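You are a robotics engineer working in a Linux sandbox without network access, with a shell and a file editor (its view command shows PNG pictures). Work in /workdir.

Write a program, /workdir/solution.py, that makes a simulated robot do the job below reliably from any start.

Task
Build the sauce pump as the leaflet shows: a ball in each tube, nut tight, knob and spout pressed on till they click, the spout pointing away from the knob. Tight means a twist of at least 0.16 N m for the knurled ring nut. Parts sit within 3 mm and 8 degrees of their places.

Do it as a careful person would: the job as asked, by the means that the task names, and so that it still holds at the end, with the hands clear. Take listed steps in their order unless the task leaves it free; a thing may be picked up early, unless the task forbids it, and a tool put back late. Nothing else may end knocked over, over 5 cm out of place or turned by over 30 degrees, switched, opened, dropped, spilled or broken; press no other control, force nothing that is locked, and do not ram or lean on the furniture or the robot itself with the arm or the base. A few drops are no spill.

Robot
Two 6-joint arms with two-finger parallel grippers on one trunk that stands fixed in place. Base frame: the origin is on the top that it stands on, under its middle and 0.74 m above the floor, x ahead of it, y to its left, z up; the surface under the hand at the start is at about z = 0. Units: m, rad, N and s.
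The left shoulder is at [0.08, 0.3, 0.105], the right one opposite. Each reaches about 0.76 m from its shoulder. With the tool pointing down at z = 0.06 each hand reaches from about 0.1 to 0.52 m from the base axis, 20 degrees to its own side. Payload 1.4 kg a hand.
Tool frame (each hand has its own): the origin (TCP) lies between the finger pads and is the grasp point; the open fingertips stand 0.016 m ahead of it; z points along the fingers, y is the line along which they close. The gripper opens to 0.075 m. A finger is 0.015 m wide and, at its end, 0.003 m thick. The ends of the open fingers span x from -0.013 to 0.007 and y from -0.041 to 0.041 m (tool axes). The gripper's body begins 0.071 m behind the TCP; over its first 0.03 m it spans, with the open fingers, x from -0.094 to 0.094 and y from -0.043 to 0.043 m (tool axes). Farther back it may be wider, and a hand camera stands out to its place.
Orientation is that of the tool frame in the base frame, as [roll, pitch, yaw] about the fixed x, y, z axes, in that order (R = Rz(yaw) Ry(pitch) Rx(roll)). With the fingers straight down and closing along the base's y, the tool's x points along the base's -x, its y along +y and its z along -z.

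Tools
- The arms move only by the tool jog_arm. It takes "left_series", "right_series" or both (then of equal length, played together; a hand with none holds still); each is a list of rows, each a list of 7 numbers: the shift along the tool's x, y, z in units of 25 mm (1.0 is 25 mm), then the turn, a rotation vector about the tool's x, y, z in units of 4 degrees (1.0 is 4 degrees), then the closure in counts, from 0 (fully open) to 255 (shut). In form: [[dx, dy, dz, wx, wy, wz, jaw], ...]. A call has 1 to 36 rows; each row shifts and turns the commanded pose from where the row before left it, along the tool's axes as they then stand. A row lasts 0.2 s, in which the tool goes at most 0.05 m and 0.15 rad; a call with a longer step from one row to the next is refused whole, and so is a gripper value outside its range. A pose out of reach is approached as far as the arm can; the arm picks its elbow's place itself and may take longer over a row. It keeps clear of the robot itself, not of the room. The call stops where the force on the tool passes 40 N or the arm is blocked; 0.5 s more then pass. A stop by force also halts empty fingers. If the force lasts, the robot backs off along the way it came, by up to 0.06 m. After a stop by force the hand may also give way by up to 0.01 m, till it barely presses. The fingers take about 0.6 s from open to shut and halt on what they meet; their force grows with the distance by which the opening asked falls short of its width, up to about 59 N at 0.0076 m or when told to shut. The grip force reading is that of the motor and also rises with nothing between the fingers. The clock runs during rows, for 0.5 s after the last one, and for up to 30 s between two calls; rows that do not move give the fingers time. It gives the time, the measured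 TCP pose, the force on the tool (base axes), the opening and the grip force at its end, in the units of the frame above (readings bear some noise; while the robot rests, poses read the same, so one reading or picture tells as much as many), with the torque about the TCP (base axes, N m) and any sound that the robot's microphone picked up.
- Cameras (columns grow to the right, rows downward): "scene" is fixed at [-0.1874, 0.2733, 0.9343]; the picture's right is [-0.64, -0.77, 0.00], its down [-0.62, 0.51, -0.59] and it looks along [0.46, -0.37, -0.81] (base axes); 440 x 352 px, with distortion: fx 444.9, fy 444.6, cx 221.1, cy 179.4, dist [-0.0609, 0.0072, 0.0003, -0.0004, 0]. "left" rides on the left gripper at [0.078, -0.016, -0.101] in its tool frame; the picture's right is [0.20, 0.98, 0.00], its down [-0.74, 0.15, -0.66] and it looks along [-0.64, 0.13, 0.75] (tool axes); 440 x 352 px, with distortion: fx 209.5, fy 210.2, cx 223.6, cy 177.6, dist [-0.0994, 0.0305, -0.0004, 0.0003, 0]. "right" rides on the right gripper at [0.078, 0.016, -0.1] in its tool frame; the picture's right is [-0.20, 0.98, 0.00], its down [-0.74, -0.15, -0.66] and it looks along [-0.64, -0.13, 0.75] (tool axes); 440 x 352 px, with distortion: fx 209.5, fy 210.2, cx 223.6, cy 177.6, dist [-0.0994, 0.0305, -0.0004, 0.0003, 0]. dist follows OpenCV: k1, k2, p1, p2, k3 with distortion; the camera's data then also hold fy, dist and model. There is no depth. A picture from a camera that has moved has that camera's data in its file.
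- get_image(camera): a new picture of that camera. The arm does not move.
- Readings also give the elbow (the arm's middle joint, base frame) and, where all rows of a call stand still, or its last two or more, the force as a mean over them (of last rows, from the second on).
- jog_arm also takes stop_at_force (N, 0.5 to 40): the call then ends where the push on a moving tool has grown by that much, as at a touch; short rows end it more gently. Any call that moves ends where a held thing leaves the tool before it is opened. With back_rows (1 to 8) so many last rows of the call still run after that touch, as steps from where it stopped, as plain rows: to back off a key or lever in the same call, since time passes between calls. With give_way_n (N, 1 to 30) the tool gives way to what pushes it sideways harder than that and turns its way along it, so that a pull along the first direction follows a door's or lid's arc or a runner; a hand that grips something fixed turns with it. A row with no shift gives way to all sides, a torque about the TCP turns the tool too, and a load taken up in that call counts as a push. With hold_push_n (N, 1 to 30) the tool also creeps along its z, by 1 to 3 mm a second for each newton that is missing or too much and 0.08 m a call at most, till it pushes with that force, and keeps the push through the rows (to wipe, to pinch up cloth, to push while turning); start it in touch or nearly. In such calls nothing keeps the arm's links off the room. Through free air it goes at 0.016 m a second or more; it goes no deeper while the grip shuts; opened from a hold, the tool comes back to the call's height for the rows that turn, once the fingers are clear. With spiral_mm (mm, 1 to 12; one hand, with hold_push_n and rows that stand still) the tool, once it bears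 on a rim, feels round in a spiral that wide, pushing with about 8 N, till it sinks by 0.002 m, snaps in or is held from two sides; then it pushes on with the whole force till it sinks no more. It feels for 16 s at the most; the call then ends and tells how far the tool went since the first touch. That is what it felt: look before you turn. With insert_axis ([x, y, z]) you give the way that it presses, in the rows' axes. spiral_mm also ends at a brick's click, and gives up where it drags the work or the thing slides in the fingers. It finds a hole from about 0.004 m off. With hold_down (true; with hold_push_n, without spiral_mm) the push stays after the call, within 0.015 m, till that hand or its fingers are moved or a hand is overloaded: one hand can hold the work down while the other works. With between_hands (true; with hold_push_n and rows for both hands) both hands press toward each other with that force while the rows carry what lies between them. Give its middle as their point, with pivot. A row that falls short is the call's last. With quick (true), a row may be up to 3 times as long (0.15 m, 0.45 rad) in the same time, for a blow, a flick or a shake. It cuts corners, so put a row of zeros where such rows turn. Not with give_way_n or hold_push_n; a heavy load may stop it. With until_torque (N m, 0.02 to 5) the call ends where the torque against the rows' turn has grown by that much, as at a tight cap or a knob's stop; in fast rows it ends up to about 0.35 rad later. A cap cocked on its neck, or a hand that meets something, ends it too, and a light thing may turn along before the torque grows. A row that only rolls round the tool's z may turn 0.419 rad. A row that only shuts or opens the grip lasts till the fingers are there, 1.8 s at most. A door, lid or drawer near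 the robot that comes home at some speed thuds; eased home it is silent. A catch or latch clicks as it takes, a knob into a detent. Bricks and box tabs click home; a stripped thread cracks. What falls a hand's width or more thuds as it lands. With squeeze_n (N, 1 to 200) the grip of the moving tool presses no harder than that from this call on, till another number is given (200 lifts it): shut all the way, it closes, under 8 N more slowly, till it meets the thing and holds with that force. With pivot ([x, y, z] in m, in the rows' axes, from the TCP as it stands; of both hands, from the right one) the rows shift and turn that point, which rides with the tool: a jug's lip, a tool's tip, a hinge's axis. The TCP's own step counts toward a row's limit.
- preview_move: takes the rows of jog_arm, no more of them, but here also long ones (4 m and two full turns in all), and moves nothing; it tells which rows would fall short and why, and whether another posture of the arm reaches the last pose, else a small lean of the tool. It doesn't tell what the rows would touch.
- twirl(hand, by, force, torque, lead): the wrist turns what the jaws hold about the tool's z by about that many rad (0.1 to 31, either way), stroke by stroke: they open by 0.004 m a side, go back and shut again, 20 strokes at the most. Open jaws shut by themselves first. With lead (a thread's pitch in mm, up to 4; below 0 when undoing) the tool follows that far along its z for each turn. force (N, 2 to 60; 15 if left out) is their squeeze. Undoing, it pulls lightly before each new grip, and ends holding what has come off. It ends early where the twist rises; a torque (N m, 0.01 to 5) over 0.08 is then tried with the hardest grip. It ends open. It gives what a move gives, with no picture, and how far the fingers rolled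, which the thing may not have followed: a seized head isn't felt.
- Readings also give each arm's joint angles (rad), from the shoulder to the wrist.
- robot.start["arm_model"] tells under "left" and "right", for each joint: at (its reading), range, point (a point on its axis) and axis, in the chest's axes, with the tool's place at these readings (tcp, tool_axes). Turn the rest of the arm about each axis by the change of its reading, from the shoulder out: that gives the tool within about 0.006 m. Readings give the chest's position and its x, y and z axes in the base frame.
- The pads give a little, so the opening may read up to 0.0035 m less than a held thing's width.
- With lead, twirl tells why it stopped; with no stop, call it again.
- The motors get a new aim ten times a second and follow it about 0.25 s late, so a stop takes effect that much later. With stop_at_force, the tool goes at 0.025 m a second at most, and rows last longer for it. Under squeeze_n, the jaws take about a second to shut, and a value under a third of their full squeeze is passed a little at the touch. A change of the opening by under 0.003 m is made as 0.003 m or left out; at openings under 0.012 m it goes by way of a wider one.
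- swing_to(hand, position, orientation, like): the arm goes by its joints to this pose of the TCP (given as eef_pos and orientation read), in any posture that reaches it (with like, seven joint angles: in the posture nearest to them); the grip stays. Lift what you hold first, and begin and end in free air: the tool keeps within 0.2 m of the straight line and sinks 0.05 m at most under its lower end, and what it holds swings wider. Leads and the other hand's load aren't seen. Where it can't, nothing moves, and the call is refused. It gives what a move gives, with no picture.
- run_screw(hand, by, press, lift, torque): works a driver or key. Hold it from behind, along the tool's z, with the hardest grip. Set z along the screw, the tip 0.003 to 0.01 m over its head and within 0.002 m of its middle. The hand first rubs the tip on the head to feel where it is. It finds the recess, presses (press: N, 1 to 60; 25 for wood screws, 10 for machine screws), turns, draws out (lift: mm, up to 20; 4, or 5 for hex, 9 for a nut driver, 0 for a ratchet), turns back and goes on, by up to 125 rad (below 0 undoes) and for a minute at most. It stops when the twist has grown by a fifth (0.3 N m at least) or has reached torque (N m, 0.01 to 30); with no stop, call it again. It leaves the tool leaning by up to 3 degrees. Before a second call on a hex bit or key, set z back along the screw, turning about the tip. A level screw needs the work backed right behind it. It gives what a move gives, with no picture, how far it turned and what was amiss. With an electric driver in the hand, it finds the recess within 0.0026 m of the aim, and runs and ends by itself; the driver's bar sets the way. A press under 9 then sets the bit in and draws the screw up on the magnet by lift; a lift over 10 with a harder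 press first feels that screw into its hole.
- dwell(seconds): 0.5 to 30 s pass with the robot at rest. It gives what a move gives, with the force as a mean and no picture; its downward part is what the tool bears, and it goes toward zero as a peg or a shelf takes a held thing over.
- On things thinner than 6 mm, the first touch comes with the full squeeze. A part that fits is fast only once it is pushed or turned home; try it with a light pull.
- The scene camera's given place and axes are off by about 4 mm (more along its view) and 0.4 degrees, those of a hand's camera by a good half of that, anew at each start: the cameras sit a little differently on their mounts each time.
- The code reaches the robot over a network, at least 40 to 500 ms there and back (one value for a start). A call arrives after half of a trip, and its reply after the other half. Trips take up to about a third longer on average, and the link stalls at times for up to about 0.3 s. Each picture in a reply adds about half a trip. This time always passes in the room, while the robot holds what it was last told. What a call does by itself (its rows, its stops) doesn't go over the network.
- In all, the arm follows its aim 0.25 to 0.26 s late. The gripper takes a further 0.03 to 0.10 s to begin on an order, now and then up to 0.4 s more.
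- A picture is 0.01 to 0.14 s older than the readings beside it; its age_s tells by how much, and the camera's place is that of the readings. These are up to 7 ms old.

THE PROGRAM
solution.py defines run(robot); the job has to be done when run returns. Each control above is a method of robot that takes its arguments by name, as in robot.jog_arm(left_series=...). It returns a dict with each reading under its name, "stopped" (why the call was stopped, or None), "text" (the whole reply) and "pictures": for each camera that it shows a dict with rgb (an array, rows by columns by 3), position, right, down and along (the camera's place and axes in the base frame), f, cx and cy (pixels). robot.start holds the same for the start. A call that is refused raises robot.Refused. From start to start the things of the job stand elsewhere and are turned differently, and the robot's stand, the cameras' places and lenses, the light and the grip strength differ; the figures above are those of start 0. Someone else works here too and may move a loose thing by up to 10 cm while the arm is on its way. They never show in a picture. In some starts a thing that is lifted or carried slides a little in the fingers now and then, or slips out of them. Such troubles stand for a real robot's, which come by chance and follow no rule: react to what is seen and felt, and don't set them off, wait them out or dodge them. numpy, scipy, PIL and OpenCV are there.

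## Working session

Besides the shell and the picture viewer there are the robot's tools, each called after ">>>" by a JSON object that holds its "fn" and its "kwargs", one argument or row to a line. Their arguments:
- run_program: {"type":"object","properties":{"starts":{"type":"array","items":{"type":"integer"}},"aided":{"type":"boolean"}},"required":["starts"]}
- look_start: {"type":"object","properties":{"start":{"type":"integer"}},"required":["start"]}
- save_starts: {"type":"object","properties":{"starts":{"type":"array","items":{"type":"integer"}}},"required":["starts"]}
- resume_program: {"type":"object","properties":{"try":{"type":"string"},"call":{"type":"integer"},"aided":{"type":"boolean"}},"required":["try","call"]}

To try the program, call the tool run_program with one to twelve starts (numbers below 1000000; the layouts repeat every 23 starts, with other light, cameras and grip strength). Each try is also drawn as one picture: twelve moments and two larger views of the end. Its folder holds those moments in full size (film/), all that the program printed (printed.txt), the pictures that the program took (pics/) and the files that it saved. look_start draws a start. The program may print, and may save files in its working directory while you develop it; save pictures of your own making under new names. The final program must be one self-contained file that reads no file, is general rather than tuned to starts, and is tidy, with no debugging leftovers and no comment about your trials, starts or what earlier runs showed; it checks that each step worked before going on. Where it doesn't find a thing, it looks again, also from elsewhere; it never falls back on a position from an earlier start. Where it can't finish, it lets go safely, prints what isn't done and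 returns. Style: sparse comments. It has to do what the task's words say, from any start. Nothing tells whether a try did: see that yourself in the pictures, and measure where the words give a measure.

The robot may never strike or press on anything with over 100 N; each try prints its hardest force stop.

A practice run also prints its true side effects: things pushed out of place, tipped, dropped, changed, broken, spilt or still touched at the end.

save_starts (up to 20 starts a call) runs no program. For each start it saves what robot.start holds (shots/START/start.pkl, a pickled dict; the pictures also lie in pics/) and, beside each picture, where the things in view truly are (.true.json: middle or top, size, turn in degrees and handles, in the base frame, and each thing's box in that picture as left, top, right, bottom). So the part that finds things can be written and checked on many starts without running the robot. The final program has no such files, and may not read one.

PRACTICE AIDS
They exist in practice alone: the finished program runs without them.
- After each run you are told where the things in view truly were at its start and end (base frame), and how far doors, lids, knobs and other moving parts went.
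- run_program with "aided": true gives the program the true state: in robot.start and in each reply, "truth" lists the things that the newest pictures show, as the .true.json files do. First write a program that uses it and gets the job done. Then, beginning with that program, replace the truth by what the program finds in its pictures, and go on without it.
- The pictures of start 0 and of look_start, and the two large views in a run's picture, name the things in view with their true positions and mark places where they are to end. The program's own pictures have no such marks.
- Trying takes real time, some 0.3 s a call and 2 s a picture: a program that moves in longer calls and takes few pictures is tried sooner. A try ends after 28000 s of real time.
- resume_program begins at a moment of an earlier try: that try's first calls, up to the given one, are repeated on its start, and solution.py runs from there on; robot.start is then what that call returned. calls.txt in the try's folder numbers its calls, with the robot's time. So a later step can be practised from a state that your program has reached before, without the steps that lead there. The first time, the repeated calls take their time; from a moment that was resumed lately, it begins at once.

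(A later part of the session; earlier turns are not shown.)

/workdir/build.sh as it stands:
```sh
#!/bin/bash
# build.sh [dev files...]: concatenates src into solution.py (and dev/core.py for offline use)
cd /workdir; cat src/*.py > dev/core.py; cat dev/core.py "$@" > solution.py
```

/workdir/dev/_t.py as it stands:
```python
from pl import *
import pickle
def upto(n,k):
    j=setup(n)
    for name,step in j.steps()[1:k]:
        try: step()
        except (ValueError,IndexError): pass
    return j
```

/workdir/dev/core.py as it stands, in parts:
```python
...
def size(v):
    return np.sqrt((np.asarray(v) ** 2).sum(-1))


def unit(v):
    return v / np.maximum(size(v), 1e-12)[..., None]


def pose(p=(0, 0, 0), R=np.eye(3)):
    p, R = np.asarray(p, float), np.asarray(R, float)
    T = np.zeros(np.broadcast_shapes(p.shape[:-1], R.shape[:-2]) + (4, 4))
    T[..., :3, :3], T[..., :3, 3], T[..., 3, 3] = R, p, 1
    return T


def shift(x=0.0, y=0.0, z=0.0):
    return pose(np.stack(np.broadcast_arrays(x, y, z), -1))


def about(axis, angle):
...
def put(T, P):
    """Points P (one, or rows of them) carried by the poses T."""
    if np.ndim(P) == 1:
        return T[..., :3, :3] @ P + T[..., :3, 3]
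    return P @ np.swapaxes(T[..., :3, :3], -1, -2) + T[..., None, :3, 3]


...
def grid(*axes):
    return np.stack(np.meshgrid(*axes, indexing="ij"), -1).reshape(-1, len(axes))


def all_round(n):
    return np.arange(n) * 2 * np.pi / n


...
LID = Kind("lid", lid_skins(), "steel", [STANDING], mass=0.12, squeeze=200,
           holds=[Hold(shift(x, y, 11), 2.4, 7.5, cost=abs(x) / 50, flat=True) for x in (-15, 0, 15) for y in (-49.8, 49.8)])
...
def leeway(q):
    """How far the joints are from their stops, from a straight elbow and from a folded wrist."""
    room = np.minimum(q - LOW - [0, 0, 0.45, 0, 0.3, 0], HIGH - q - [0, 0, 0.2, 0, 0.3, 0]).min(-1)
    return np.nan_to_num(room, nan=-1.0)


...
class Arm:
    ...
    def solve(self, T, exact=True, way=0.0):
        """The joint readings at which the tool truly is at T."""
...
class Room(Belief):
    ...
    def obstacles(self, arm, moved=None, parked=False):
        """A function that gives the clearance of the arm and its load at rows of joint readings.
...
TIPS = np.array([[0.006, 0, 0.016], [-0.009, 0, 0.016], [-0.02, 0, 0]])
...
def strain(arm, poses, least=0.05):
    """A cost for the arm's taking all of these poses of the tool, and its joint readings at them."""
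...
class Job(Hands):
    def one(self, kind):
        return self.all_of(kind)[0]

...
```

```bash
cd /workdir && cat src/70* && cat dev/pl.py
```

```text
# ---------------------------------------------------------------- moving about

POLE = np.array([[0, 0, 0.01, 0.062], [0, 0, 0.05, 0.045]] + [[-0.03, y, 0.03, 0.06] for y in np.linspace(-0.24, 0.24, 9)]
                + [[0.015 - 0.3 * z, 0, z, 0.028] for z in np.arange(0.08, 0.66, 0.03)])
TALLEST = 0.135


class Room(Belief):
    """Plans moves that keep clear of the things, the furniture and the robot."""

    def all_of(self, kind):
        return [t for t in self.things if t.kind is kind]

    def before_wall(self, P):
        """How far the points are in front of the leaflet's prop, behind which nothing is known."""
        room = np.ones(P.shape[:-1])
        for leaflet in self.all_of(LEAFLET):
            room = 0.09 - (P - leaflet.T[:3, 3]) @ leaflet.T[:3, 1]
        return room

    def ground(self, P):
        height = np.zeros(P.shape[:-1])
        for board in self.all_of(BOARD):
            height += 0.01 * (abs((P - board.T[:3, 3]) @ board.T[:3, :2]) < [0.126, 0.071]).all(-1)
        return height

    def obstacles(self, arm, moved=None, parked=False):
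        """A function that gives the clearance of the arm and its load at rows of joint readings.

        moved: other poses for some of the things, or None for those that are to be left out.
        """
        poses = {t: t.T for t in self.things if t.hand is None} | (moved or {})
        points = [put(T, t.kind.points) for t, T in poses.items() if T is not None]
        tree = cKDTree(np.vstack(points + [[[0, 0, -1]]]), balanced_tree=False)
        other = self.other(arm)
        robot = [POLE] + [[[0.06, 0.3 * a.side, z, 0.05] for z in (0.02, 0.06)] for a in self.arms]
        if not (parked and other.usable):
            centres, radii, fingers = other.balls(other.q, other.width)
            robot.append(np.c_[centres, np.maximum(radii, 0.01) + 0.025][np.r_[:fingers:9, fingers:len(radii)]])
        robot = np.vstack(robot)
        robot_tree = cKDTree(robot[:, :3])

        def clearance(q, opening=None, load=None, floor=0.0, tips=0.0):
            """floor: a height to stay above. tips: how much nearer to the ground the fingers may come."""
            centres, radii, fingers = arm.balls(q, max(arm.width, arm.opening()) if opening is None else opening)
            is_finger = np.arange(len(radii)) < fingers
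            radii = radii + 0.005 * ~is_finger + 0.002 * (is_finger & (radii > 0.006))
            upper_arm = size(centres[:, -7:, None] - centres[:, None, [0, fingers // 2, -18, -15]]).min(1)
            shoulder = size(centres[:, :-14] - centres[:, -7:-6]) - radii[:-14] - 0.05
            folded = np.minimum((upper_arm - [0.08, 0.08, 0.08, 0.1]).min(1), shoulder.min(1))
            height = centres[..., 2] - np.maximum(self.ground(centres) - tips * is_finger, np.c_[floor] - tips)
            if load is not None:
                carried = put(arm.frames(q)[3], load)
                centres, radii = np.concatenate([carried, centres], 1), np.r_[np.full(len(load), 0.002), radii]
                height = np.c_[carried[..., 2] - 0.5 * np.c_[floor], height]
            room = np.minimum(tree.query(centres, distance_upper_bound=0.08)[0], self.before_wall(centres))
            far, i = robot_tree.query(centres[:, :-7], 2, distance_upper_bound=0.15)
            far = (far - np.r_[robot[:, 3], 0][i]).min(2) - 0.008
            room[:, :-7] = np.minimum(room[:, :-7], np.minimum(far, height[:, :-7]))
            return np.minimum((room - radii).min(1), folded)

        return clearance

    def route(self, arm, goal):
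        """The corners of a short free way through random postures. Away from its ends it stays above all parts."""
        clearance, load = self.obstacles(arm), arm.load()
        nodes = ends = np.array([arm.goal, goal])
        at_ends, tools = clearance(ends, load=load) - 0.002, arm.frames(ends)[3]
        lowest = put(tools, np.zeros((1, 3)) if load is None else load)[..., 2].min(1)

        def margins(q):
            """The clearance at each of the joint readings, unless their nearness to an end excuses it."""
            away = size((arm.frames(q)[3][:, None, :3, 3] - tools[:, :3, 3])[..., :2])
            room = clearance(q, load=load, floor=np.clip((lowest - 0.1 + 1.2 * away).min(1), 0, TALLEST - 0.01))
            room[room >= (at_ends + 0.15 * size((q[:, None] - ends) * SWEEP)).min(1)] = np.inf
            return np.where(leeway(q) > min(0.02, leeway(ends).min() - 0.01), room, -1)

        def least(a, b):
            q = np.linspace(a, b, int(size((b - a) * SWEEP) / 0.012) + 4)
            rough = margins(q[np.r_[2:len(q):7, -3]]).min()
            return rough if rough < 0.008 else margins(q).min()

        tested = {}
        for stray, margin in ((0, 0.018), (0.12, 0.018), (0.25, 0.015), (0.45, 0.012), (0.3, 0.009), (0.8, 0.009), (0.2, 0.004)):
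            mix = np.clip(RANDOM.uniform(-0.4, 1.4, (90, 1)), 0, 1)
            q = ends[0] + mix * (ends[1] - ends[0]) + stray * RANDOM.normal([0, -0.9, 0, 0, 0, 0], 0.7, (90, 6))
            if not stray:
                leaned = ends[:, None] - np.outer([0.12, 0.25, 0.45], [0, 1, 0, -0.2, 0, 0])
                steps = np.array([0.03, 0.07, 0.12])
                backed = np.hstack([shift(z=steps) @ tools[:, None], tools[:, None] @ shift(z=-steps[:2])])
                q = np.hstack([leaned, arm.solve(backed)]).reshape(-1, 6)
                q = q[np.isfinite(q).all(1)]
            nodes = np.vstack([nodes, q[margins(q) > margin][:18]])
            cost = size((nodes[:, None] - nodes) * SWEEP) + 0.03
            for (a, b), room in tested.items():
                cost[a, b] = cost[b, a] = cost[a, b] * (room > margin)
            for _ in range(130):
                before, way = dijkstra(cost, indices=0, return_predecessors=True)[1], [1]
                if before[1] < 0:
                    break
                while way[0]:
                    way.insert(0, before[way[0]])
                for a, b in sorted(zip(way, way[1:]), key=min):
                    if (a, b) not in tested:
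                        tested[a, b] = least(nodes[a], nodes[b])
                    if tested[a, b] <= margin:
                        cost[a, b] = cost[b, a] = 0
                        break
                else:
                    return nodes[way]
        raise Trouble(f"the {arm.name} arm finds no free way")

    def travel(self, arm, goal, settle=False):
        if not arm.aim_known:
            arm.synchronise()
        corners, path = self.route(arm, goal), []
        speed = 1.0 if arm.held is None else 0.7
        for a, b in zip(corners, corners[1:]):
            rows = int(max(size((b - a) * SWEEP) / 0.05, size(b - a) / 0.15) / speed) + 1
            t = np.linspace(0, 1, rows + 2)[1:]
            path.append(a + np.outer(t - np.sin(2 * np.pi * t) / 14, b - a))
        arm.parked, arm.bias = False, arm.bias / 2
        arm.trail = []
        try:
            arm.drive(np.vstack(path), settle=settle)
        finally:
            arm.trail = [arm.goal[None]]

    def park(self, arm):
        if arm.usable and not arm.parked:
            q = np.array([self.stance(arm, heading) for heading in (-0.4, 0, 0.4, 0.8)])
            self.travel(arm, q[self.first_clear(arm, q, 0.03) or 0])
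            arm.parked = True

    def outlooks(self, arm, targets, near, far, n=1500):
        """Random joint readings that put one of the targets into the clear part of the picture, and the cameras."""
        targets = targets[RANDOM.integers(len(targets), size=n)]
        heading = np.arctan2(targets[:, 1] - 0.3 * arm.side, targets[:, 0] - 0.06)
        a = RANDOM.uniform([-0.7, 1.6, -1, -2], [0.7, 3.3, 1, 2], (n, 4)).T
        camera = about(2, heading + a[0]) @ about(1, a[1]) @ about(0, a[2]) @ about(2, a[3]) @ arm.eye()
        spot = unit(RANDOM.uniform([-0.3, -0.6, 1], [0.3, -0.35, 1], (n, 3))) * RANDOM.uniform(near, far, (n, 1))
        camera[:, :3, 3] = targets - (camera[:, :3, :3] @ spot[..., None])[..., 0]
        q = arm.solve(camera @ inv(arm.eye()), exact=False)
        good = leeway(q) > 0.06
        return q[good], camera[good]

    def first_clear(self, arm, q, margin, floor=0.0):
        """The index of the first of the joint readings that has this margin, with the other arm parked."""
        clearance = self.obstacles(arm, parked=True)
        for first in range(0, min(len(q), 200), 20):
            good = np.flatnonzero(clearance(q[first:first + 20], load=arm.load(), floor=floor) > margin)
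            if len(good):
                return first + good[0]
        return None

    def stance(self, arm, heading, tilt=0.45, reach=0.2, height=0.25):
        """A posture with the hand drawn in over the arm's foot; a positive heading is toward the middle."""
        T = shift(0.06, 0.3 * arm.side) @ about(2, -arm.side * heading) @ shift(reach, 0, height) @ about(1, np.pi - tilt)
        return joints(arm.side, T)


"""offline dry run of the job with the truth in place of pictures"""
from rp import *
from fake import Fake
import sys,time,traceback
class J(Job):
    def look(s,arm,focus=None): s.views.append(None);return True
    def sight(s,arm,t): s.views.append(None);return True
    def grip(s,arm,thing,G,hold):
        arm.jaw=255*(1-hold.width/OPEN);arm.width=hold.width;thing.lay,thing.hand,thing.hold,thing.contact,arm.held=thing.T,arm,hold,np.zeros(3),thing;thing.T=inv(G)
    def tube_holds(s,*a): return True
    def refit(s,*a,**k): return False
    def hush(s): s.arms[0].heard=''
    def press(s,arm): s.arms[0].heard='snap'
    def inspect(s,t): pass
    def stroke(s,arm,path,tw):
        s.ns=getattr(s,'ns',0)+1;arm.drive(path)
        if s.ns==2: s.one(NUT).T=over(s.one(NUT).T,-.009)
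        return s.ns>1,len(path)-1
    def round_grip(s,thing,c,turn):
        arm,h,G=Job.round_grip(s,thing,c,turn);s.note.append(f"R{np.degrees(turn):.0f}"+(f"{arm.name[0]}{180-np.degrees(lean(G[0])):.0f}{'FP'[thing.kind.turning.index(h)]*h.flat}" if arm else 'x'));return arm,h,G
    def round_push(s,thing,c,turn):
        arm,G=Job.round_push(s,thing,c,turn);s.note.append(f"P{np.degrees(turn):.0f}"+(f"{arm.name[0]}{180-np.degrees(lean(G[0])):.0f}" if arm else 'x'));return arm,G
    def locate(s,*a): pass
    def way_to_drag(s,lid):
        arm,W=Job.way_to_drag(s,lid);s.note.append(f"D{arm.name[0]}{180-np.degrees(lean(W[0])):.0f}{put(inv(lid.T)@W[0],.016*UP).round(3)}{arm.solve(W[0]).round(2)}");return arm,W
    def has_hold(s,arm): return True
    def height(s,*a): return 0
    def touch_up(s,arm,thing,goal,tol): arm.drive(arm.line(goal()))
    def plan(s,thing,seat):
        r=Job.plan(s,thing,seat)
        if thing.hand is None: s.note.append(f"{r[0].name[0]}{180-np.degrees(lean(r[4].poses()[r[5]]@r[1])):.0f}"+('' if r[4] is seat else '~'))
        return r
def setup(n):
    j=J(Fake(n));j.rim=ConvexHull([[-.05,-.8],[.75,-.8],[.75,.55],[-.05,.55]]).equations;j.note=[]
    for a in j.arms: a.first_view=View(j.robot.start['pictures'][a.name],a,[]);a.usable=True;a.errors[:]=0;a.sag=lambda q:0;a.drive=(lambda a:lambda path,*x,**k:(setattr(a,'goal',np.atleast_2d(path)[-1]),setattr(a,'q',a.goal)))(a);a.set_jaw=(lambda a:lambda o,s=None:(setattr(a,'width',o if s is None else .046),setattr(a,'jaw',255*(1-o/OPEN))))(a);a.aim_known=True
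    tr=alltruth(n)
    try: tr=tr+[o for o in pickle.load(open('/workdir/dev/extra.pkl','rb'))[n%23] if not any(p['name']==o['name'] and size(np.subtract(p['centre'],o['centre']))<.004 for p in tr)]
    except Exception: pass
    for o in tr:
        k=KINDS.get(o['name'])
        if k is None: continue
        T=tpose(o)
        if k is BALL: T=shift(*o['centre'][:2],.01*(o['centre'][2]>.012))
        elif o['tilt']>3:
            R=about(2,np.radians(o['yaw']))@about(*((1,np.radians(o['tilt'])) if k is not SPOUT or o['tilt']<60 else (0,np.radians(o['tilt']))))
            T=shift(*(o['centre']-put(R,k.shape.middle)))@R;T=over(T,max(0,-put(T,k.corners)[:,2].min()))
        j.add(k,T,resting(.001))
    if not j.all_of(LEAFLET): j.add(LEAFLET,shift(.637,-.093)@about(2,np.radians(-75)),resting(.001))
    return j
if __name__=='__main__':
  for n in map(int,sys.argv[1:]):
    j=setup(n);t0=time.time();out=[]
    for name,step in j.steps()[1:]:
        j.note=[]
        try: step()
        except Trouble as e:
            j.note.append('!'+str(e)[4:])
            for a in j.arms:
                if a.held: j.things.remove(a.held);a.held=None
                a.goal=a.q=j.stance(a,0);a.parked=True
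        except (ValueError,IndexError) as e: j.note.append('?'+(str(e)[:30] if 'empty' not in str(e) else ''))
        out.append(name[:3]+':'+','.join(j.note))
    print(n,' '.join(out),round(time.time()-t0),flush=True)
```

```bash
cd /workdir && cat src/40* && ./build.sh && dev/py - <<'E'
from _t import *
j=upto(2,6)
lid=j.one(LID)
print(lid.T.round(3))
for t in j.things: print(t.kind.name,t.T[:3,3].round(3))
spots = put(lid.T, grid([-0.063, 0.063], [-0.038, 0, 0.038], [0.008]))
print(spots.round(3), size((spots-[0.06,0.3,0])[:,:2]))
arm=j.arms[0];print(arm.name)
for tilt in (30,40,50,60,70):
  for s in spots:
    out=unit((s-[0.06,.3,0])*[1,1,0])
    best=[]
    for roll in all_round(4):
        L=about(2,np.arctan2(out[1],out[0]))@about(1,np.pi-np.radians(tilt))@about(2,roll)
        lowest=put(L,TIPS)[put(L,TIPS)[:,2].argmin()]
        W=pose(s-lowest)@L
        q=arm.solve(W)
        best.append((round(float(leeway(q)),2), round(float(j.obstacles(arm,{},parked=True)(np.nan_to_num(q)[None],0.0)[0]),4)))
    if max(b[0] for b in best)>0: print(tilt,s.round(3),best)
E
```

```text
# ---------------------------------------------------------------- the arms

LINKS = np.array([0.02, 0.264, 0.245, 0.06, 0.074, 0.1663, 0.044])
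LOW = np.array([-2.583, -1.535, 0.035, -1.535, 0.035, -2.059])
HIGH = np.array([3.019, 2.059, 3.054, 1.535, 3.106, 2.059])
STIFFNESS = np.array([80.0, 80, 80, 10, 10, 10])
FRICTION = np.array([5, 6, 9, -7, -6.5, 6.5]) / 1000  # as lag in rad; the signs make a shake cancel at the tool
SHAKE = np.geomspace(3.5, 1.5, 7) * (-1) ** np.arange(7)
SWEEP = np.array([0.4, 0.45, 0.4, 0.25, 0.2, 0.1])  # roughly how far the hand goes per rad of each joint
OPEN = 0.075

# How far the true arm may be from its readings. The last two change as it moves.
DOUBTS = dict(zero=[0.01, 0.015, 0.02, 0.06, 0.025, 0.035], flex=[0.002, 0.003, 0.01], play=[0.002] * 3 + [0.005] * 3,
              links=[0.0015] * 7, base=[0.02] * 3 + [0.015] * 3, mount=[0.002] * 3 + [0.003] * 3,
              drift=[0.002] * 3 + [0.003] * 3, slack=[0.001] * 3 + [0.003] * 3)
DOUBT = np.concatenate(list(DOUBTS.values()))
SLOT = {name: slice(end - len(v), end)
        for (name, v), end in zip(DOUBTS.items(), np.cumsum([len(v) for v in DOUBTS.values()]))}

# Sections of a finger from its root to its tip: z, back and front x, thickness, gap to the pad's plane.
FINGER = np.array([[-66, -50, 13, 20, 3], [-55, -41, 7.8, 23.3, 3.5], [-18, -30.5, 7.8, 7.7, 0], [16, -7, 5.2, 2.3, 0]])


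def finger_rings(swell):
    rings = capped([np.array([[f + swell, g, z], [f + swell, t + swell, z], [b - swell, min(t, 8) + swell, z],
                              [b - swell, 0, z]]) + [0, 0, swell] for z, b, f, t, g in FINGER])
    return rings, (rings * [1, -1, 1])[:, ::-1]


def finger_balls():
    balls = []
    for z in (14.5, 11, 7, 3, -1, -6, -11, -17, -24, -32, -41, -51, -60):
        back, front, thick = (np.interp(z, FINGER[:, 0], FINGER[:, k]) for k in (1, 2, 3))
        r = max(thick / 2, 1.5)
        back = min(back, np.interp(z, [-58, -38, -18, 10], [-94, -58, -33, -11]))  # with the web behind the finger
        balls += [(x, r, z, r) for x in np.linspace(back + r, front - r, int((front - back) / (2 * r + 1)) + 1)]
    return np.array(balls) / 1000


FINGER_RINGS, FINGER_BALLS = finger_rings(0), finger_balls()
FINGERS, STOUT_FINGERS = ([Shape([rings]) for rings in finger_rings(swell)] for swell in (0, 1.2))
PALM = Shape([block((-94, -45, -104), (4, 45, -66)), block((-78, -34, -205), (-10, 34, -104)),
              block((4, -32, -125), (94, 32, -88))])
PALM_BALLS = np.array([(x, y, z, 9) for x, y, z in grid(np.linspace(-87, -1, 6), np.linspace(-36, 36, 5), [-77, -95])
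                       if z > -80 or abs(y) > 30 or abs(x + 44) > 40]
                      + [(-44, 0, z, 37) for z in (-120, -145, -170)]
                      + [(x, 0, -118, 12) for x in (5, 25, 45, 65)]) / 1000
LIMB = Shape([block((-36, -36, -30), (36, 36, 290))])


def chain(side, q, links=LINKS):
    """The frames of upper arm, forearm, wrist and tool at the joint angles q."""
    q, L = np.moveaxis(q, -1, 0), np.moveaxis(links, -1, 0)
    upper = shift(0.06, 0.3 * side, 0.105) @ about(2, -side * q[0]) @ shift(L[0]) @ about(1, q[1])
    fore = upper @ shift(z=L[1]) @ about(1, q[2])
    wrist = fore @ shift(-L[3], 0, L[2]) @ about(1, q[3])
    hand = wrist @ shift(z=L[4]) @ about(0, -side * (q[4] - np.pi / 2)) @ about(2, -side * q[5])
    return upper, fore, wrist, hand @ shift(L[6], 0, L[5])


def joints(side, T):
    """The joint angles at which the tool reads T; nan where it is out of reach."""
    w = put(T, np.array([-LINKS[6], 0, -LINKS[5]])) - [0.06, 0.3 * side, 0.105]
    heading = np.arctan2(w[..., 1], w[..., 0])
    M = about(2, -heading) @ T
    pitch = (np.arctan2(M[..., 0, 2], M[..., 2, 2]) + np.pi / 4) % (2 * np.pi) - np.pi / 4
    swing = -np.arcsin(np.clip(M[..., 1, 2], -1, 1))
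    roll = yaw(about(0, -swing) @ about(1, -pitch) @ M)
    x, h = size(w[..., :2]) - LINKS[0] - LINKS[4] * np.sin(pitch), w[..., 2] - LINKS[4] * np.cos(pitch)
    a, b = LINKS[1], np.hypot(LINKS[2], LINKS[3])
    bend = (x * x + h * h - a * a - b * b) / (2 * a * b)
    bend = np.arccos(np.where(abs(bend) < 1, bend, np.nan))
    q2 = np.arctan2(x, h) - np.arctan2(b * np.sin(bend), a + b * np.cos(bend))
    q3 = bend + np.arctan2(LINKS[3], LINKS[2])
    return np.stack([-side * heading, q2, q3, pitch - q2 - q3, np.pi / 2 - side * swing, -side * roll], -1)


def leeway(q):
    """How far the joints are from their stops, from a straight elbow and from a folded wrist."""
    room = np.minimum(q - LOW - [0, 0, 0.45, 0, 0.3, 0], HIGH - q - [0, 0, 0.2, 0, 0.3, 0]).min(-1)
    return np.nan_to_num(room, nan=-1.0)


def weight_torques(q):
    wrist = 1.5 * np.sin(q[..., 1:4].sum(-1)) * np.sin(q[..., 4])
    fore = q[..., 1] + q[..., 2]
    elbow = wrist + 4.6 * np.sin(fore) - 1.1 * np.cos(fore)
    return np.stack([elbow + 8 * np.sin(q[..., 1]), elbow, wrist], -1)


def seen_pose(picture):
    axes = np.c_[picture["right"], picture["down"], picture["along"]]
    return pose(picture["position"], Rotation.from_matrix(axes).as_matrix())


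class Arm:
    """One arm: its calibration, and a drive that makes up for the friction and softness of its joints."""

    def __init__(self, robot, name):
        self.robot, self.name, self.side = robot, name, 1.0 if name == "left" else -1.0
        self.errors = np.zeros(len(DOUBT))
        self.way, self.bias, self.travelled = np.zeros(6), np.zeros(6), np.zeros(6)
        self.held, self.jaw, self.heard, self.q = None, 0.0, "", None
        self.read(robot.start)
        self.goal = self.aim = self.q
        self.trail, self.mishaps = [], []
        self.aim_known, self.usable, self.parked, self.first_view = False, False, False, None
        self.mount = inv(chain(self.side, self.q)[3]) @ seen_pose(robot.start["pictures"][name])

    def read(self, reply):
        turn = Rotation.from_euler("xyz", reply[self.name + "_orientation"]).as_matrix()
        self.now_at(joints(self.side, pose(reply[self.name + "_eef_pos"], turn)))
        self.width = reply[self.name + "_gripper_width"]
        self.listen(reply)

    def listen(self, reply):
        self.heard += " ".join(line for line in reply["text"].splitlines() if line.startswith("heard"))

    def now_at(self, q):
        if self.q is not None:
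            self.travelled += abs(q - self.q)
            self.way = np.clip(self.way + (q - self.q) / 0.005, -1, 1)
        self.q = q

    def frames(self, q, errors=None, way=0.0):
        e = self.errors if errors is None else errors
        true = q + e[..., SLOT["zero"]] + e[..., SLOT["drift"]] + e[..., SLOT["slack"]] + e[..., SLOT["play"]] * way
        true[..., 1:4] += e[..., SLOT["flex"]] * weight_torques(q)
        foot = shift(0.06, 0.3 * self.side)
        base = nudge(foot, e[..., SLOT["base"]]) @ inv(foot)
        return [base @ T for T in chain(self.side, true, LINKS + e[..., SLOT["links"]])]

    def tool(self, errors=None):
        return self.frames(self.q, errors, self.way)[3]

    def eye(self, errors=None):
        """The camera in the tool frame."""
        return nudge(self.mount, (self.errors if errors is None else errors)[..., SLOT["mount"]])

    def solve(self, T, exact=True, way=0.0):
        """The joint readings at which the tool truly is at T."""
        foot = shift(0.06, 0.3 * self.side)
        rough = foot @ inv(nudge(foot, self.errors[SLOT["base"]]))
        want = joints(self.side, rough @ T)
        q = want - self.errors[SLOT["zero"]]
        for _ in range(2 * exact):
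            q = q + want - joints(self.side, rough @ self.frames(q, way=way)[3])
        return q

    def balls(self, q, opening):
        """Spheres that cover the arm at the joint readings q: centres, radii and how many belong to the fingers."""
        upper, fore, wrist, tool = self.frames(q)
        along = np.linspace(0, 1, 7)[:, None]
        groups = [(tool @ shift(y=opening / 2), FINGER_BALLS), (tool @ shift(y=-opening / 2), FINGER_BALLS * [1, -1, 1, 1]),
                  (tool, np.vstack([PALM_BALLS, [*put(self.mount, -0.009 * UP), 0.021]])),
                  (wrist, np.array([[0, 0, 0, 0.04], [0, 0, 0.04, 0.036], [0.045, 0, 0.074, 0.04]])),
                  (fore, along * [0, 0, 0.21, 0] + [-0.055, 0, 0.02, 0.038]),
                  (upper, along * [0, 0, 0.264, 0] + [0, 0, 0, 0.048])]
        centres = np.concatenate([put(T, b[:, :3]) for T, b in groups], -2)
        return centres, np.concatenate([b[:, 3] for _, b in groups]), 2 * len(FINGER_BALLS)

    def opening(self):
        return OPEN * (1 - self.jaw / 255)

    def load(self):
        return None if self.held is None else put(self.held.T, self.held.kind.hull)

    def fingers(self, shapes=FINGERS):
        return [(shape, shift(y=sign * self.width / 2)) for shape, sign in zip(shapes, (1, -1))]

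    def solids(self):
        upper, fore, _, tool = self.frames(self.q, way=self.way)
        return ([(shape, tool @ T) for shape, T in self.fingers(STOUT_FINGERS)]
                + [(PALM, tool), (LIMB, upper), (LIMB, fore @ shift(-0.055))])

    def effort(self, q, force, point):
        """How far the joints' aims must lead for a force at a point of the tool frame."""
        P = put(chain(self.side, q[..., None, :] + np.vstack([np.zeros(6), np.eye(6) * 1e-5]))[3], point)
        return ((P[..., 1:, :] - P[..., :1, :]) * np.asarray(force)[..., None, :]).sum(-1) / 1e-5 / STIFFNESS

    def sag(self, q):
        if self.held is None:
            return self.bias
        kind = self.held.kind
        return self.bias + self.effort(q, UP * 9.8 * kind.mass, put(self.held.T, kind.shape.middle))

    def synchronise(self):
        """Learns the commanded pose by naming one. Only in free air."""
        T = chain(self.side, self.q + self.sag(self.q))[3]
        self.read(self.robot.swing_to(hand=self.name, position=T[:3, 3].tolist(),
                                      orientation=Rotation.from_matrix(T[:3, :3]).as_euler("xyz").tolist()))
        self.aim, self.goal, self.aim_known = joints(self.side, T), self.q, True

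    def send(self, aims, **options):
        aims = np.vstack([self.aim, np.clip(aims, LOW + 0.005, HIGH - 0.005)])
        T = chain(self.side, aims)[3]
        step = gap(T[:-1], T[1:])
        pieces = np.maximum(size(step[:, :3]) / 0.046, size(step[:, 3:]) / 0.14).astype(int) + 1
        aims = np.vstack([aims[:1]] + [np.linspace(a, b, n + 1)[1:] for a, b, n in zip(aims, aims[1:], pieces)])
        T = chain(self.side, aims)[3]
        rows = gap(np.eye(4), inv(T[:-1]) @ T[1:]) / np.repeat([0.025, np.radians(4)], 3)
        rows = np.c_[rows, np.full(len(rows), self.jaw)]
        for first in range(0, len(rows), 36):
            reply = self.robot.jog_arm(**{self.name + "_series": rows[first:first + 36].tolist()}, **options)
            self.read(reply)
            if reply["stopped"] or "out of reach" in reply["text"]:
                self.goal = self.aim = self.q
                self.aim_known = False
                raise Trouble(f"the {self.name} arm {reply['stopped'] or 'fell short'}")
        self.aim = aims[-1]

    def drive(self, path, lead=0.0, shake=0.0, settle=False):
        """Goes through the joint readings of path, one a row. A shake frees the joints of their friction."""
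        path = np.atleast_2d(path)
        if shake:
            extra = np.outer((-1) ** np.arange(len(path)), FRICTION) * shake
        else:
            extra = np.clip(np.diff(path, axis=0, prepend=self.goal[None]) / 0.001, -1, 1) * abs(FRICTION)
        aims = path + self.sag(path) + lead
        end = aims[-1] + np.outer(np.r_[SHAKE, 0] if settle else [0], FRICTION)
        self.goal = path[-1]
        self.trail.append(path)
        self.send(np.vstack([aims + extra, end if settle or shake else aims[-1] + extra[-1]]))
        if settle or shake:
            self.way = self.way / 2
            self.travelled += 0.005

    def line(self, T, step=0.012, start=None):
        """The joint readings that take the tool straight to T."""
        start = self.frames(self.goal)[3] if start is None else start
        x = gap(start, T)
        n = int(max(size(x[:3]), size(x[3:]) * 0.15) / step) + 1
        path = self.solve(nudge(start, np.linspace(0, 1, n + 1)[1:, None] * x))
        if (leeway(path) < -0.02).any():
            raise Trouble(f"the {self.name} arm does not reach")
        return path

    def reach(self, T, tolerance=0.001, step=0.012):
        """Goes straight to T, in free air, and makes up for what the joints fall short."""
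        self.drive(self.line(T, step), settle=True)
        for _ in range(3):
            short = self.solve(T, way=self.way) - self.q
            if size(gap(self.tool(), T)[:3]) < tolerance:
                break
            if size(gap(self.frames(self.q)[3], self.frames(self.q + self.bias + short)[3])[:3]) > 0.02:
                raise Trouble(f"the {self.name} hand meets something")
            self.bias = self.bias + 0.7 * short
            self.drive(self.goal, settle=True)

    def retrace(self):
        """Backs out to where the last long move ended."""
        if not self.aim_known:
            self.synchronise()
        if self.trail:
            path = np.vstack(self.trail)[::-1]
            path = path[np.flatnonzero(size((path - path[0]) * SWEEP) < 0.004)[-1]:]
            self.bias = self.bias / 2
            self.drive(np.vstack([path[:-1:2], path[-1]]))
        self.trail = []

    def set_jaw(self, opening, squeeze=None):
        self.jaw = float(np.clip(255 * (1 - opening / OPEN), 0, 255))
        self.send(np.tile(self.aim, (1 if squeeze is None else 2, 1)), **({"squeeze_n": squeeze} if squeeze else {}))


[[-0.5   -0.866  0.     0.824]
 [ 0.866 -0.5    0.     0.197]
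 [ 0.     0.     1.     0.   ]
 [ 0.     0.     0.     1.   ]]
crock [0.491 0.14  0.   ]
body [0.491 0.14  0.008]
plunger [0.514 0.161 0.09 ]
lid [0.824 0.197 0.   ]
collar [ 0.325 -0.044  0.   ]
collar [0.375 0.214 0.   ]
nut [0.486 0.305 0.   ]
knob [0.368 0.011 0.   ]
spout [0.291 0.297 0.024]
board [0.217 0.067 0.   ]
leaflet [ 0.543 -0.142  0.   ]
[[0.888 0.161 0.008]
 [0.855 0.142 0.008]
 [0.823 0.123 0.008]
 [0.825 0.271 0.008]
 [0.792 0.252 0.008]
 [0.76  0.233 0.008]] [0.84  0.811 0.783 0.766 0.734 0.703]
left
50 [0.76  0.233 0.008] [(-1.0, 0.2194), (0.35, -0.0076), (-1.08, -0.0128), (0.37, 0.0043)]
60 [0.792 0.252 0.008] [(-1.0, 0.2194), (0.33, -0.0023), (-1.08, -0.0295), (0.34, 0.004)]
60 [0.76  0.233 0.008] [(0.38, -0.0229), (0.53, -0.0179), (-1.08, -0.0295), (0.52, 0.004)]
70 [0.825 0.271 0.008] [(-1.0, 0.2194), (0.13, -0.0169), (-1.08, -0.045), (0.15, -0.0169)]
70 [0.792 0.252 0.008] [(0.37, -0.0481), (0.52, -0.0273), (-1.08, -0.045), (0.51, -0.0169)]
70 [0.76  0.233 0.008] [(0.69, -0.0481), (0.52, -0.0435), (-1.08, -0.045), (0.51, -0.0169)]
```

```bash
cd /workdir && dev/py - <<'E'
from _t import *
j=upto(2,6)
lid=j.one(LID)
spots = put(lid.T, grid([-0.063, 0.063], [-0.038, 0, 0.038], [0.008]))
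a = grid(np.arange(len(spots)), [-0.3, 0.3], [-0.3, 0, 0.3], np.radians(np.arange(30, 65, 5)), all_round(12))
spots = spots[a[:, 0].astype(int)]
out = unit((spots - np.outer(a[:, 1], [0, 1, 0]) - [0.06, 0, 0]) * [1, 1, 0])
leans = about(2, np.arctan2(out[:, 1], out[:, 0]) + a[:, 2]) @ about(1, np.pi - a[:, 3]) @ about(2, a[:, 4])
lowest = put(leans, TIPS)[np.arange(len(a)), put(leans, TIPS)[..., 2].argmin(1)]
W = pose((spots - lowest)[:, None] - out[:, None] * np.linspace(0, 0.1, 15)[:, None]) @ leans[:, None]
arm=j.arms[0]
effort, q = strain(arm, [W, W @ shift(z=-0.025)])
ok=np.isfinite(effort.mean(1))&(abs(np.diff(q[0], axis=1)) < 0.5).all((1, 2))
print(ok.sum())
wi,wo=(j.obstacles(arm,m,parked=True) for m in ({}, {lid:None}))
for k in np.flatnonzero(ok):
    n0=wi(arm.solve(W[k,:1]),0.)[0];n1=wi(arm.solve(W[k,:1]@shift(z=-.025)),0.)[0]
    if min(n0,n1)>0: print(a[k].round(2),round(effort[k].mean(),2),round(n0,4),round(n1,4),wo(arm.solve(W[k]),0.).round(3))
E
```

```text
79
[ 4.   -0.3  -0.3   0.96  4.71] 1.0 0.0042 0.0167 [ 0.006  0.006  0.006  0.006  0.006  0.    -0.007 -0.014 -0.02  -0.027 -0.034 -0.041 -0.041 -0.04  -0.037]
[ 4.   -0.3  -0.3   1.05  4.71] 0.89 0.004 0.0083 [ 0.006  0.004  0.    -0.003 -0.006 -0.01  -0.012 -0.019 -0.026 -0.033 -0.04  -0.041 -0.042 -0.04  -0.041]
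[ 4.   -0.3  -0.3   1.05  5.24] 1.29 0.0052 0.0177 [ 0.007  0.007  0.007  0.007  0.007  0.007  0.002 -0.005 -0.012 -0.019 -0.026 -0.033 -0.039 -0.043 -0.041]
[ 4.    0.3  -0.3   0.96  1.57] 0.84 0.0044 0.0185 [0.006 0.006 0.006 0.006 0.006 0.006 0.006 0.006 0.006 0.006 0.004 0.002 0.001 0.    0.   ]
[ 4.    0.3  -0.3   1.05  1.57] 1.0 0.0042 0.0165 [ 0.006  0.006  0.006  0.006  0.006  0.006  0.006  0.006  0.006  0.006  0.005  0.003  0.    -0.002 -0.004]
[4.   0.3  0.   0.96 1.57] 0.82 0.0047 0.0079 [ 0.006  0.006  0.006  0.006  0.002 -0.002 -0.007 -0.012 -0.017 -0.022 -0.027 -0.031 -0.036 -0.041 -0.043]
[4.   0.3  0.   0.96 4.71] 0.57 0.0041 0.0185 [0.006 0.006 0.006 0.006 0.006 0.006 0.006 0.006 0.006 0.006 0.006 0.006 0.006 0.006 0.   ]
[4.   0.3  0.   1.05 4.71] 0.52 0.004 0.0165 [ 0.006  0.006  0.006  0.006  0.006  0.006  0.006  0.006  0.006  0.006  0.006  0.001 -0.003 -0.006 -0.008]
[4.   0.3  0.   1.05 5.24] 1.17 0.0054 0.0177 [ 0.007  0.007  0.007  0.007  0.007  0.007  0.007  0.007  0.007  0.007  0.007  0.006  0.001 -0.004 -0.008]
[4.   0.3  0.3  0.96 4.71] 0.65 0.0042 0.0186 [ 0.006  0.006  0.006  0.006  0.006  0.006  0.006  0.006  0.006  0.003 -0.    -0.003 -0.005 -0.006 -0.006]
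[4.   0.3  0.3  1.05 4.71] 0.62 0.004 0.014 [ 0.006  0.006  0.006  0.006  0.006  0.005  0.003  0.002  0.002 -0.001 -0.005 -0.007 -0.008 -0.009 -0.009]
[4.   0.3  0.3  1.05 5.24] 1.13 0.0053 0.0176 [ 0.007  0.007  0.007  0.007  0.007  0.007  0.007  0.007  0.007  0.007  0.007  0.007  0.005  0.002 -0.004]
[ 5.   -0.3  -0.3   0.87  5.24] 0.87 0.0064 0.009 [ 0.007  0.007  0.007  0.002 -0.005 -0.012 -0.019 -0.025 -0.032 -0.038 -0.042 -0.04  -0.035 -0.039 -0.044]
[ 5.   -0.3  -0.3   0.96  5.76] 1.87 0.0054 0.0026 [ 0.005  0.005  0.004 -0.003 -0.01  -0.017 -0.024 -0.03  -0.037 -0.041 -0.04  -0.035 -0.038 -0.044 -0.043]
[ 5.    0.3  -0.3   0.79  1.57] 0.57 0.0045 0.0143 [ 0.007  0.006  0.006  0.006  0.001 -0.004 -0.008 -0.012 -0.016 -0.018 -0.019 -0.019 -0.018 -0.015 -0.012]
[ 5.    0.3  -0.3   0.87  1.05] 1.23 0.0054 0.0216 [ 0.007  0.007  0.007  0.007  0.007  0.006  0.001 -0.003 -0.007 -0.01  -0.013 -0.014 -0.015 -0.014 -0.012]
[ 5.    0.3  -0.3   0.87  1.57] 0.59 0.0044 0.009 [ 0.006  0.006  0.006  0.003 -0.002 -0.006 -0.01  -0.013 -0.015 -0.016 -0.016 -0.015 -0.012 -0.014 -0.016]
[ 5.    0.3  -0.3   0.87  4.19] 0.68 0.0 0.0161 [0. 0. 0. 0. 0. 0. 0. 0. 0. 0. 0. 0. 0. 0. 0.]
[ 5.    0.3  -0.3   0.96  1.05] 1.4 0.0053 0.0184 [ 0.007  0.007  0.007  0.007  0.007  0.003 -0.001 -0.005 -0.008 -0.01  -0.011 -0.011 -0.011 -0.012 -0.011]
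[ 5.    0.3  -0.3   0.96  1.57] 0.75 0.0042 0.0065 [ 0.006  0.006  0.006  0.001 -0.003 -0.007 -0.01  -0.012 -0.014 -0.013 -0.012 -0.012 -0.012 -0.014 -0.016]
[ 5.    0.3  -0.3   0.96  4.71] 0.56 0.0042 0.0192 [ 0.006  0.006  0.006  0.006  0.006  0.006  0.006  0.004 -0.    -0.005 -0.01  -0.014 -0.019 -0.023 -0.022]
[ 5.    0.3  -0.3   1.05  1.57] 0.92 0.0015 0.0054 [ 0.002  0.    -0.    -0.    -0.004 -0.007 -0.009 -0.011 -0.011 -0.011 -0.009 -0.013 -0.012 -0.014 -0.016]
[ 5.    0.3  -0.3   1.05  4.71] 0.55 0.004 0.0176 [ 0.006  0.006  0.006  0.006  0.006  0.006  0.006  0.002 -0.003 -0.008 -0.013 -0.017 -0.022 -0.025 -0.023]
[ 5.    0.3  -0.3   1.05  5.24] 1.2 0.0057 0.0188 [ 0.007  0.007  0.007  0.007  0.007  0.007  0.007  0.007  0.003 -0.001 -0.006 -0.011 -0.015 -0.02  -0.025]
[5.   0.3  0.   0.79 4.71] 0.55 0.0045 0.0223 [ 0.007  0.006  0.006  0.007  0.006  0.007  0.006  0.007  0.006  0.007  0.003 -0.003 -0.008 -0.016 -0.023]
[5.   0.3  0.   0.87 4.71] 0.45 0.0043 0.0208 [ 0.006  0.006  0.006  0.006  0.006  0.006  0.006  0.006  0.006  0.002 -0.003 -0.01  -0.017 -0.024 -0.024]
[5.   0.3  0.   0.96 4.71] 0.43 0.0041 0.0192 [ 0.006  0.006  0.006  0.006  0.006  0.006  0.006  0.006  0.002 -0.003 -0.01  -0.017 -0.024 -0.024 -0.021]
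[5.   0.3  0.   0.96 5.24] 0.83 0.006 0.02 [ 0.007  0.007  0.007  0.007  0.007  0.006  0.    -0.006 -0.011 -0.016 -0.021 -0.024 -0.024 -0.022 -0.018]
[5.   0.3  0.   0.96 5.76] 1.57 0.0054 0.016 [ 0.005  0.005  0.005  0.005  0.005  0.005  0.001 -0.003 -0.008 -0.013 -0.018 -0.022 -0.024 -0.023 -0.021]
[5.   0.3  0.   1.05 4.71] 0.43 0.004 0.0176 [ 0.006  0.006  0.006  0.006  0.006  0.006  0.006  0.001 -0.003 -0.01  -0.017 -0.024 -0.025 -0.021 -0.017]
[5.   0.3  0.   1.05 5.24] 0.99 0.0059 0.0158 [ 0.007  0.007  0.007  0.007  0.007  0.003 -0.003 -0.009 -0.014 -0.019 -0.023 -0.023 -0.025 -0.019 -0.016]
[5.   0.3  0.3  0.79 4.71] 0.62 0.0045 0.0134 [ 0.007  0.007  0.006  0.007  0.006  0.003 -0.002 -0.006 -0.01  -0.012 -0.014 -0.014 -0.014 -0.012 -0.01 ]
[5.   0.3  0.3  0.87 4.71] 0.57 0.0043 0.0029 [ 0.006  0.006  0.006  0.005  0.    -0.005 -0.009 -0.012 -0.015 -0.017 -0.017 -0.017 -0.015 -0.012 -0.014]
[5.   0.3  0.3  0.87 5.24] 0.7 0.0063 0.022 [ 0.007  0.007  0.007  0.007  0.007  0.007  0.007  0.005  0.001 -0.002 -0.009 -0.014 -0.015 -0.022 -0.024]
[5.   0.3  0.3  0.96 5.24] 0.83 0.0062 0.0119 [ 0.007  0.007  0.007  0.007  0.007  0.006  0.001 -0.002 -0.005 -0.007 -0.014 -0.015 -0.019 -0.024 -0.024]
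[5.   0.3  0.3  0.96 5.76] 1.6 0.0054 0.0144 [ 0.005  0.005  0.005  0.005  0.005  0.004 -0.003 -0.01  -0.017 -0.024 -0.025 -0.022 -0.022 -0.022 -0.021]
[5.   0.3  0.3  1.05 5.24] 1.01 0.0061 0.0042 [ 0.007  0.007  0.007  0.007  0.004 -0.001 -0.005 -0.008 -0.01  -0.011 -0.016 -0.015 -0.021 -0.024 -0.025]
```

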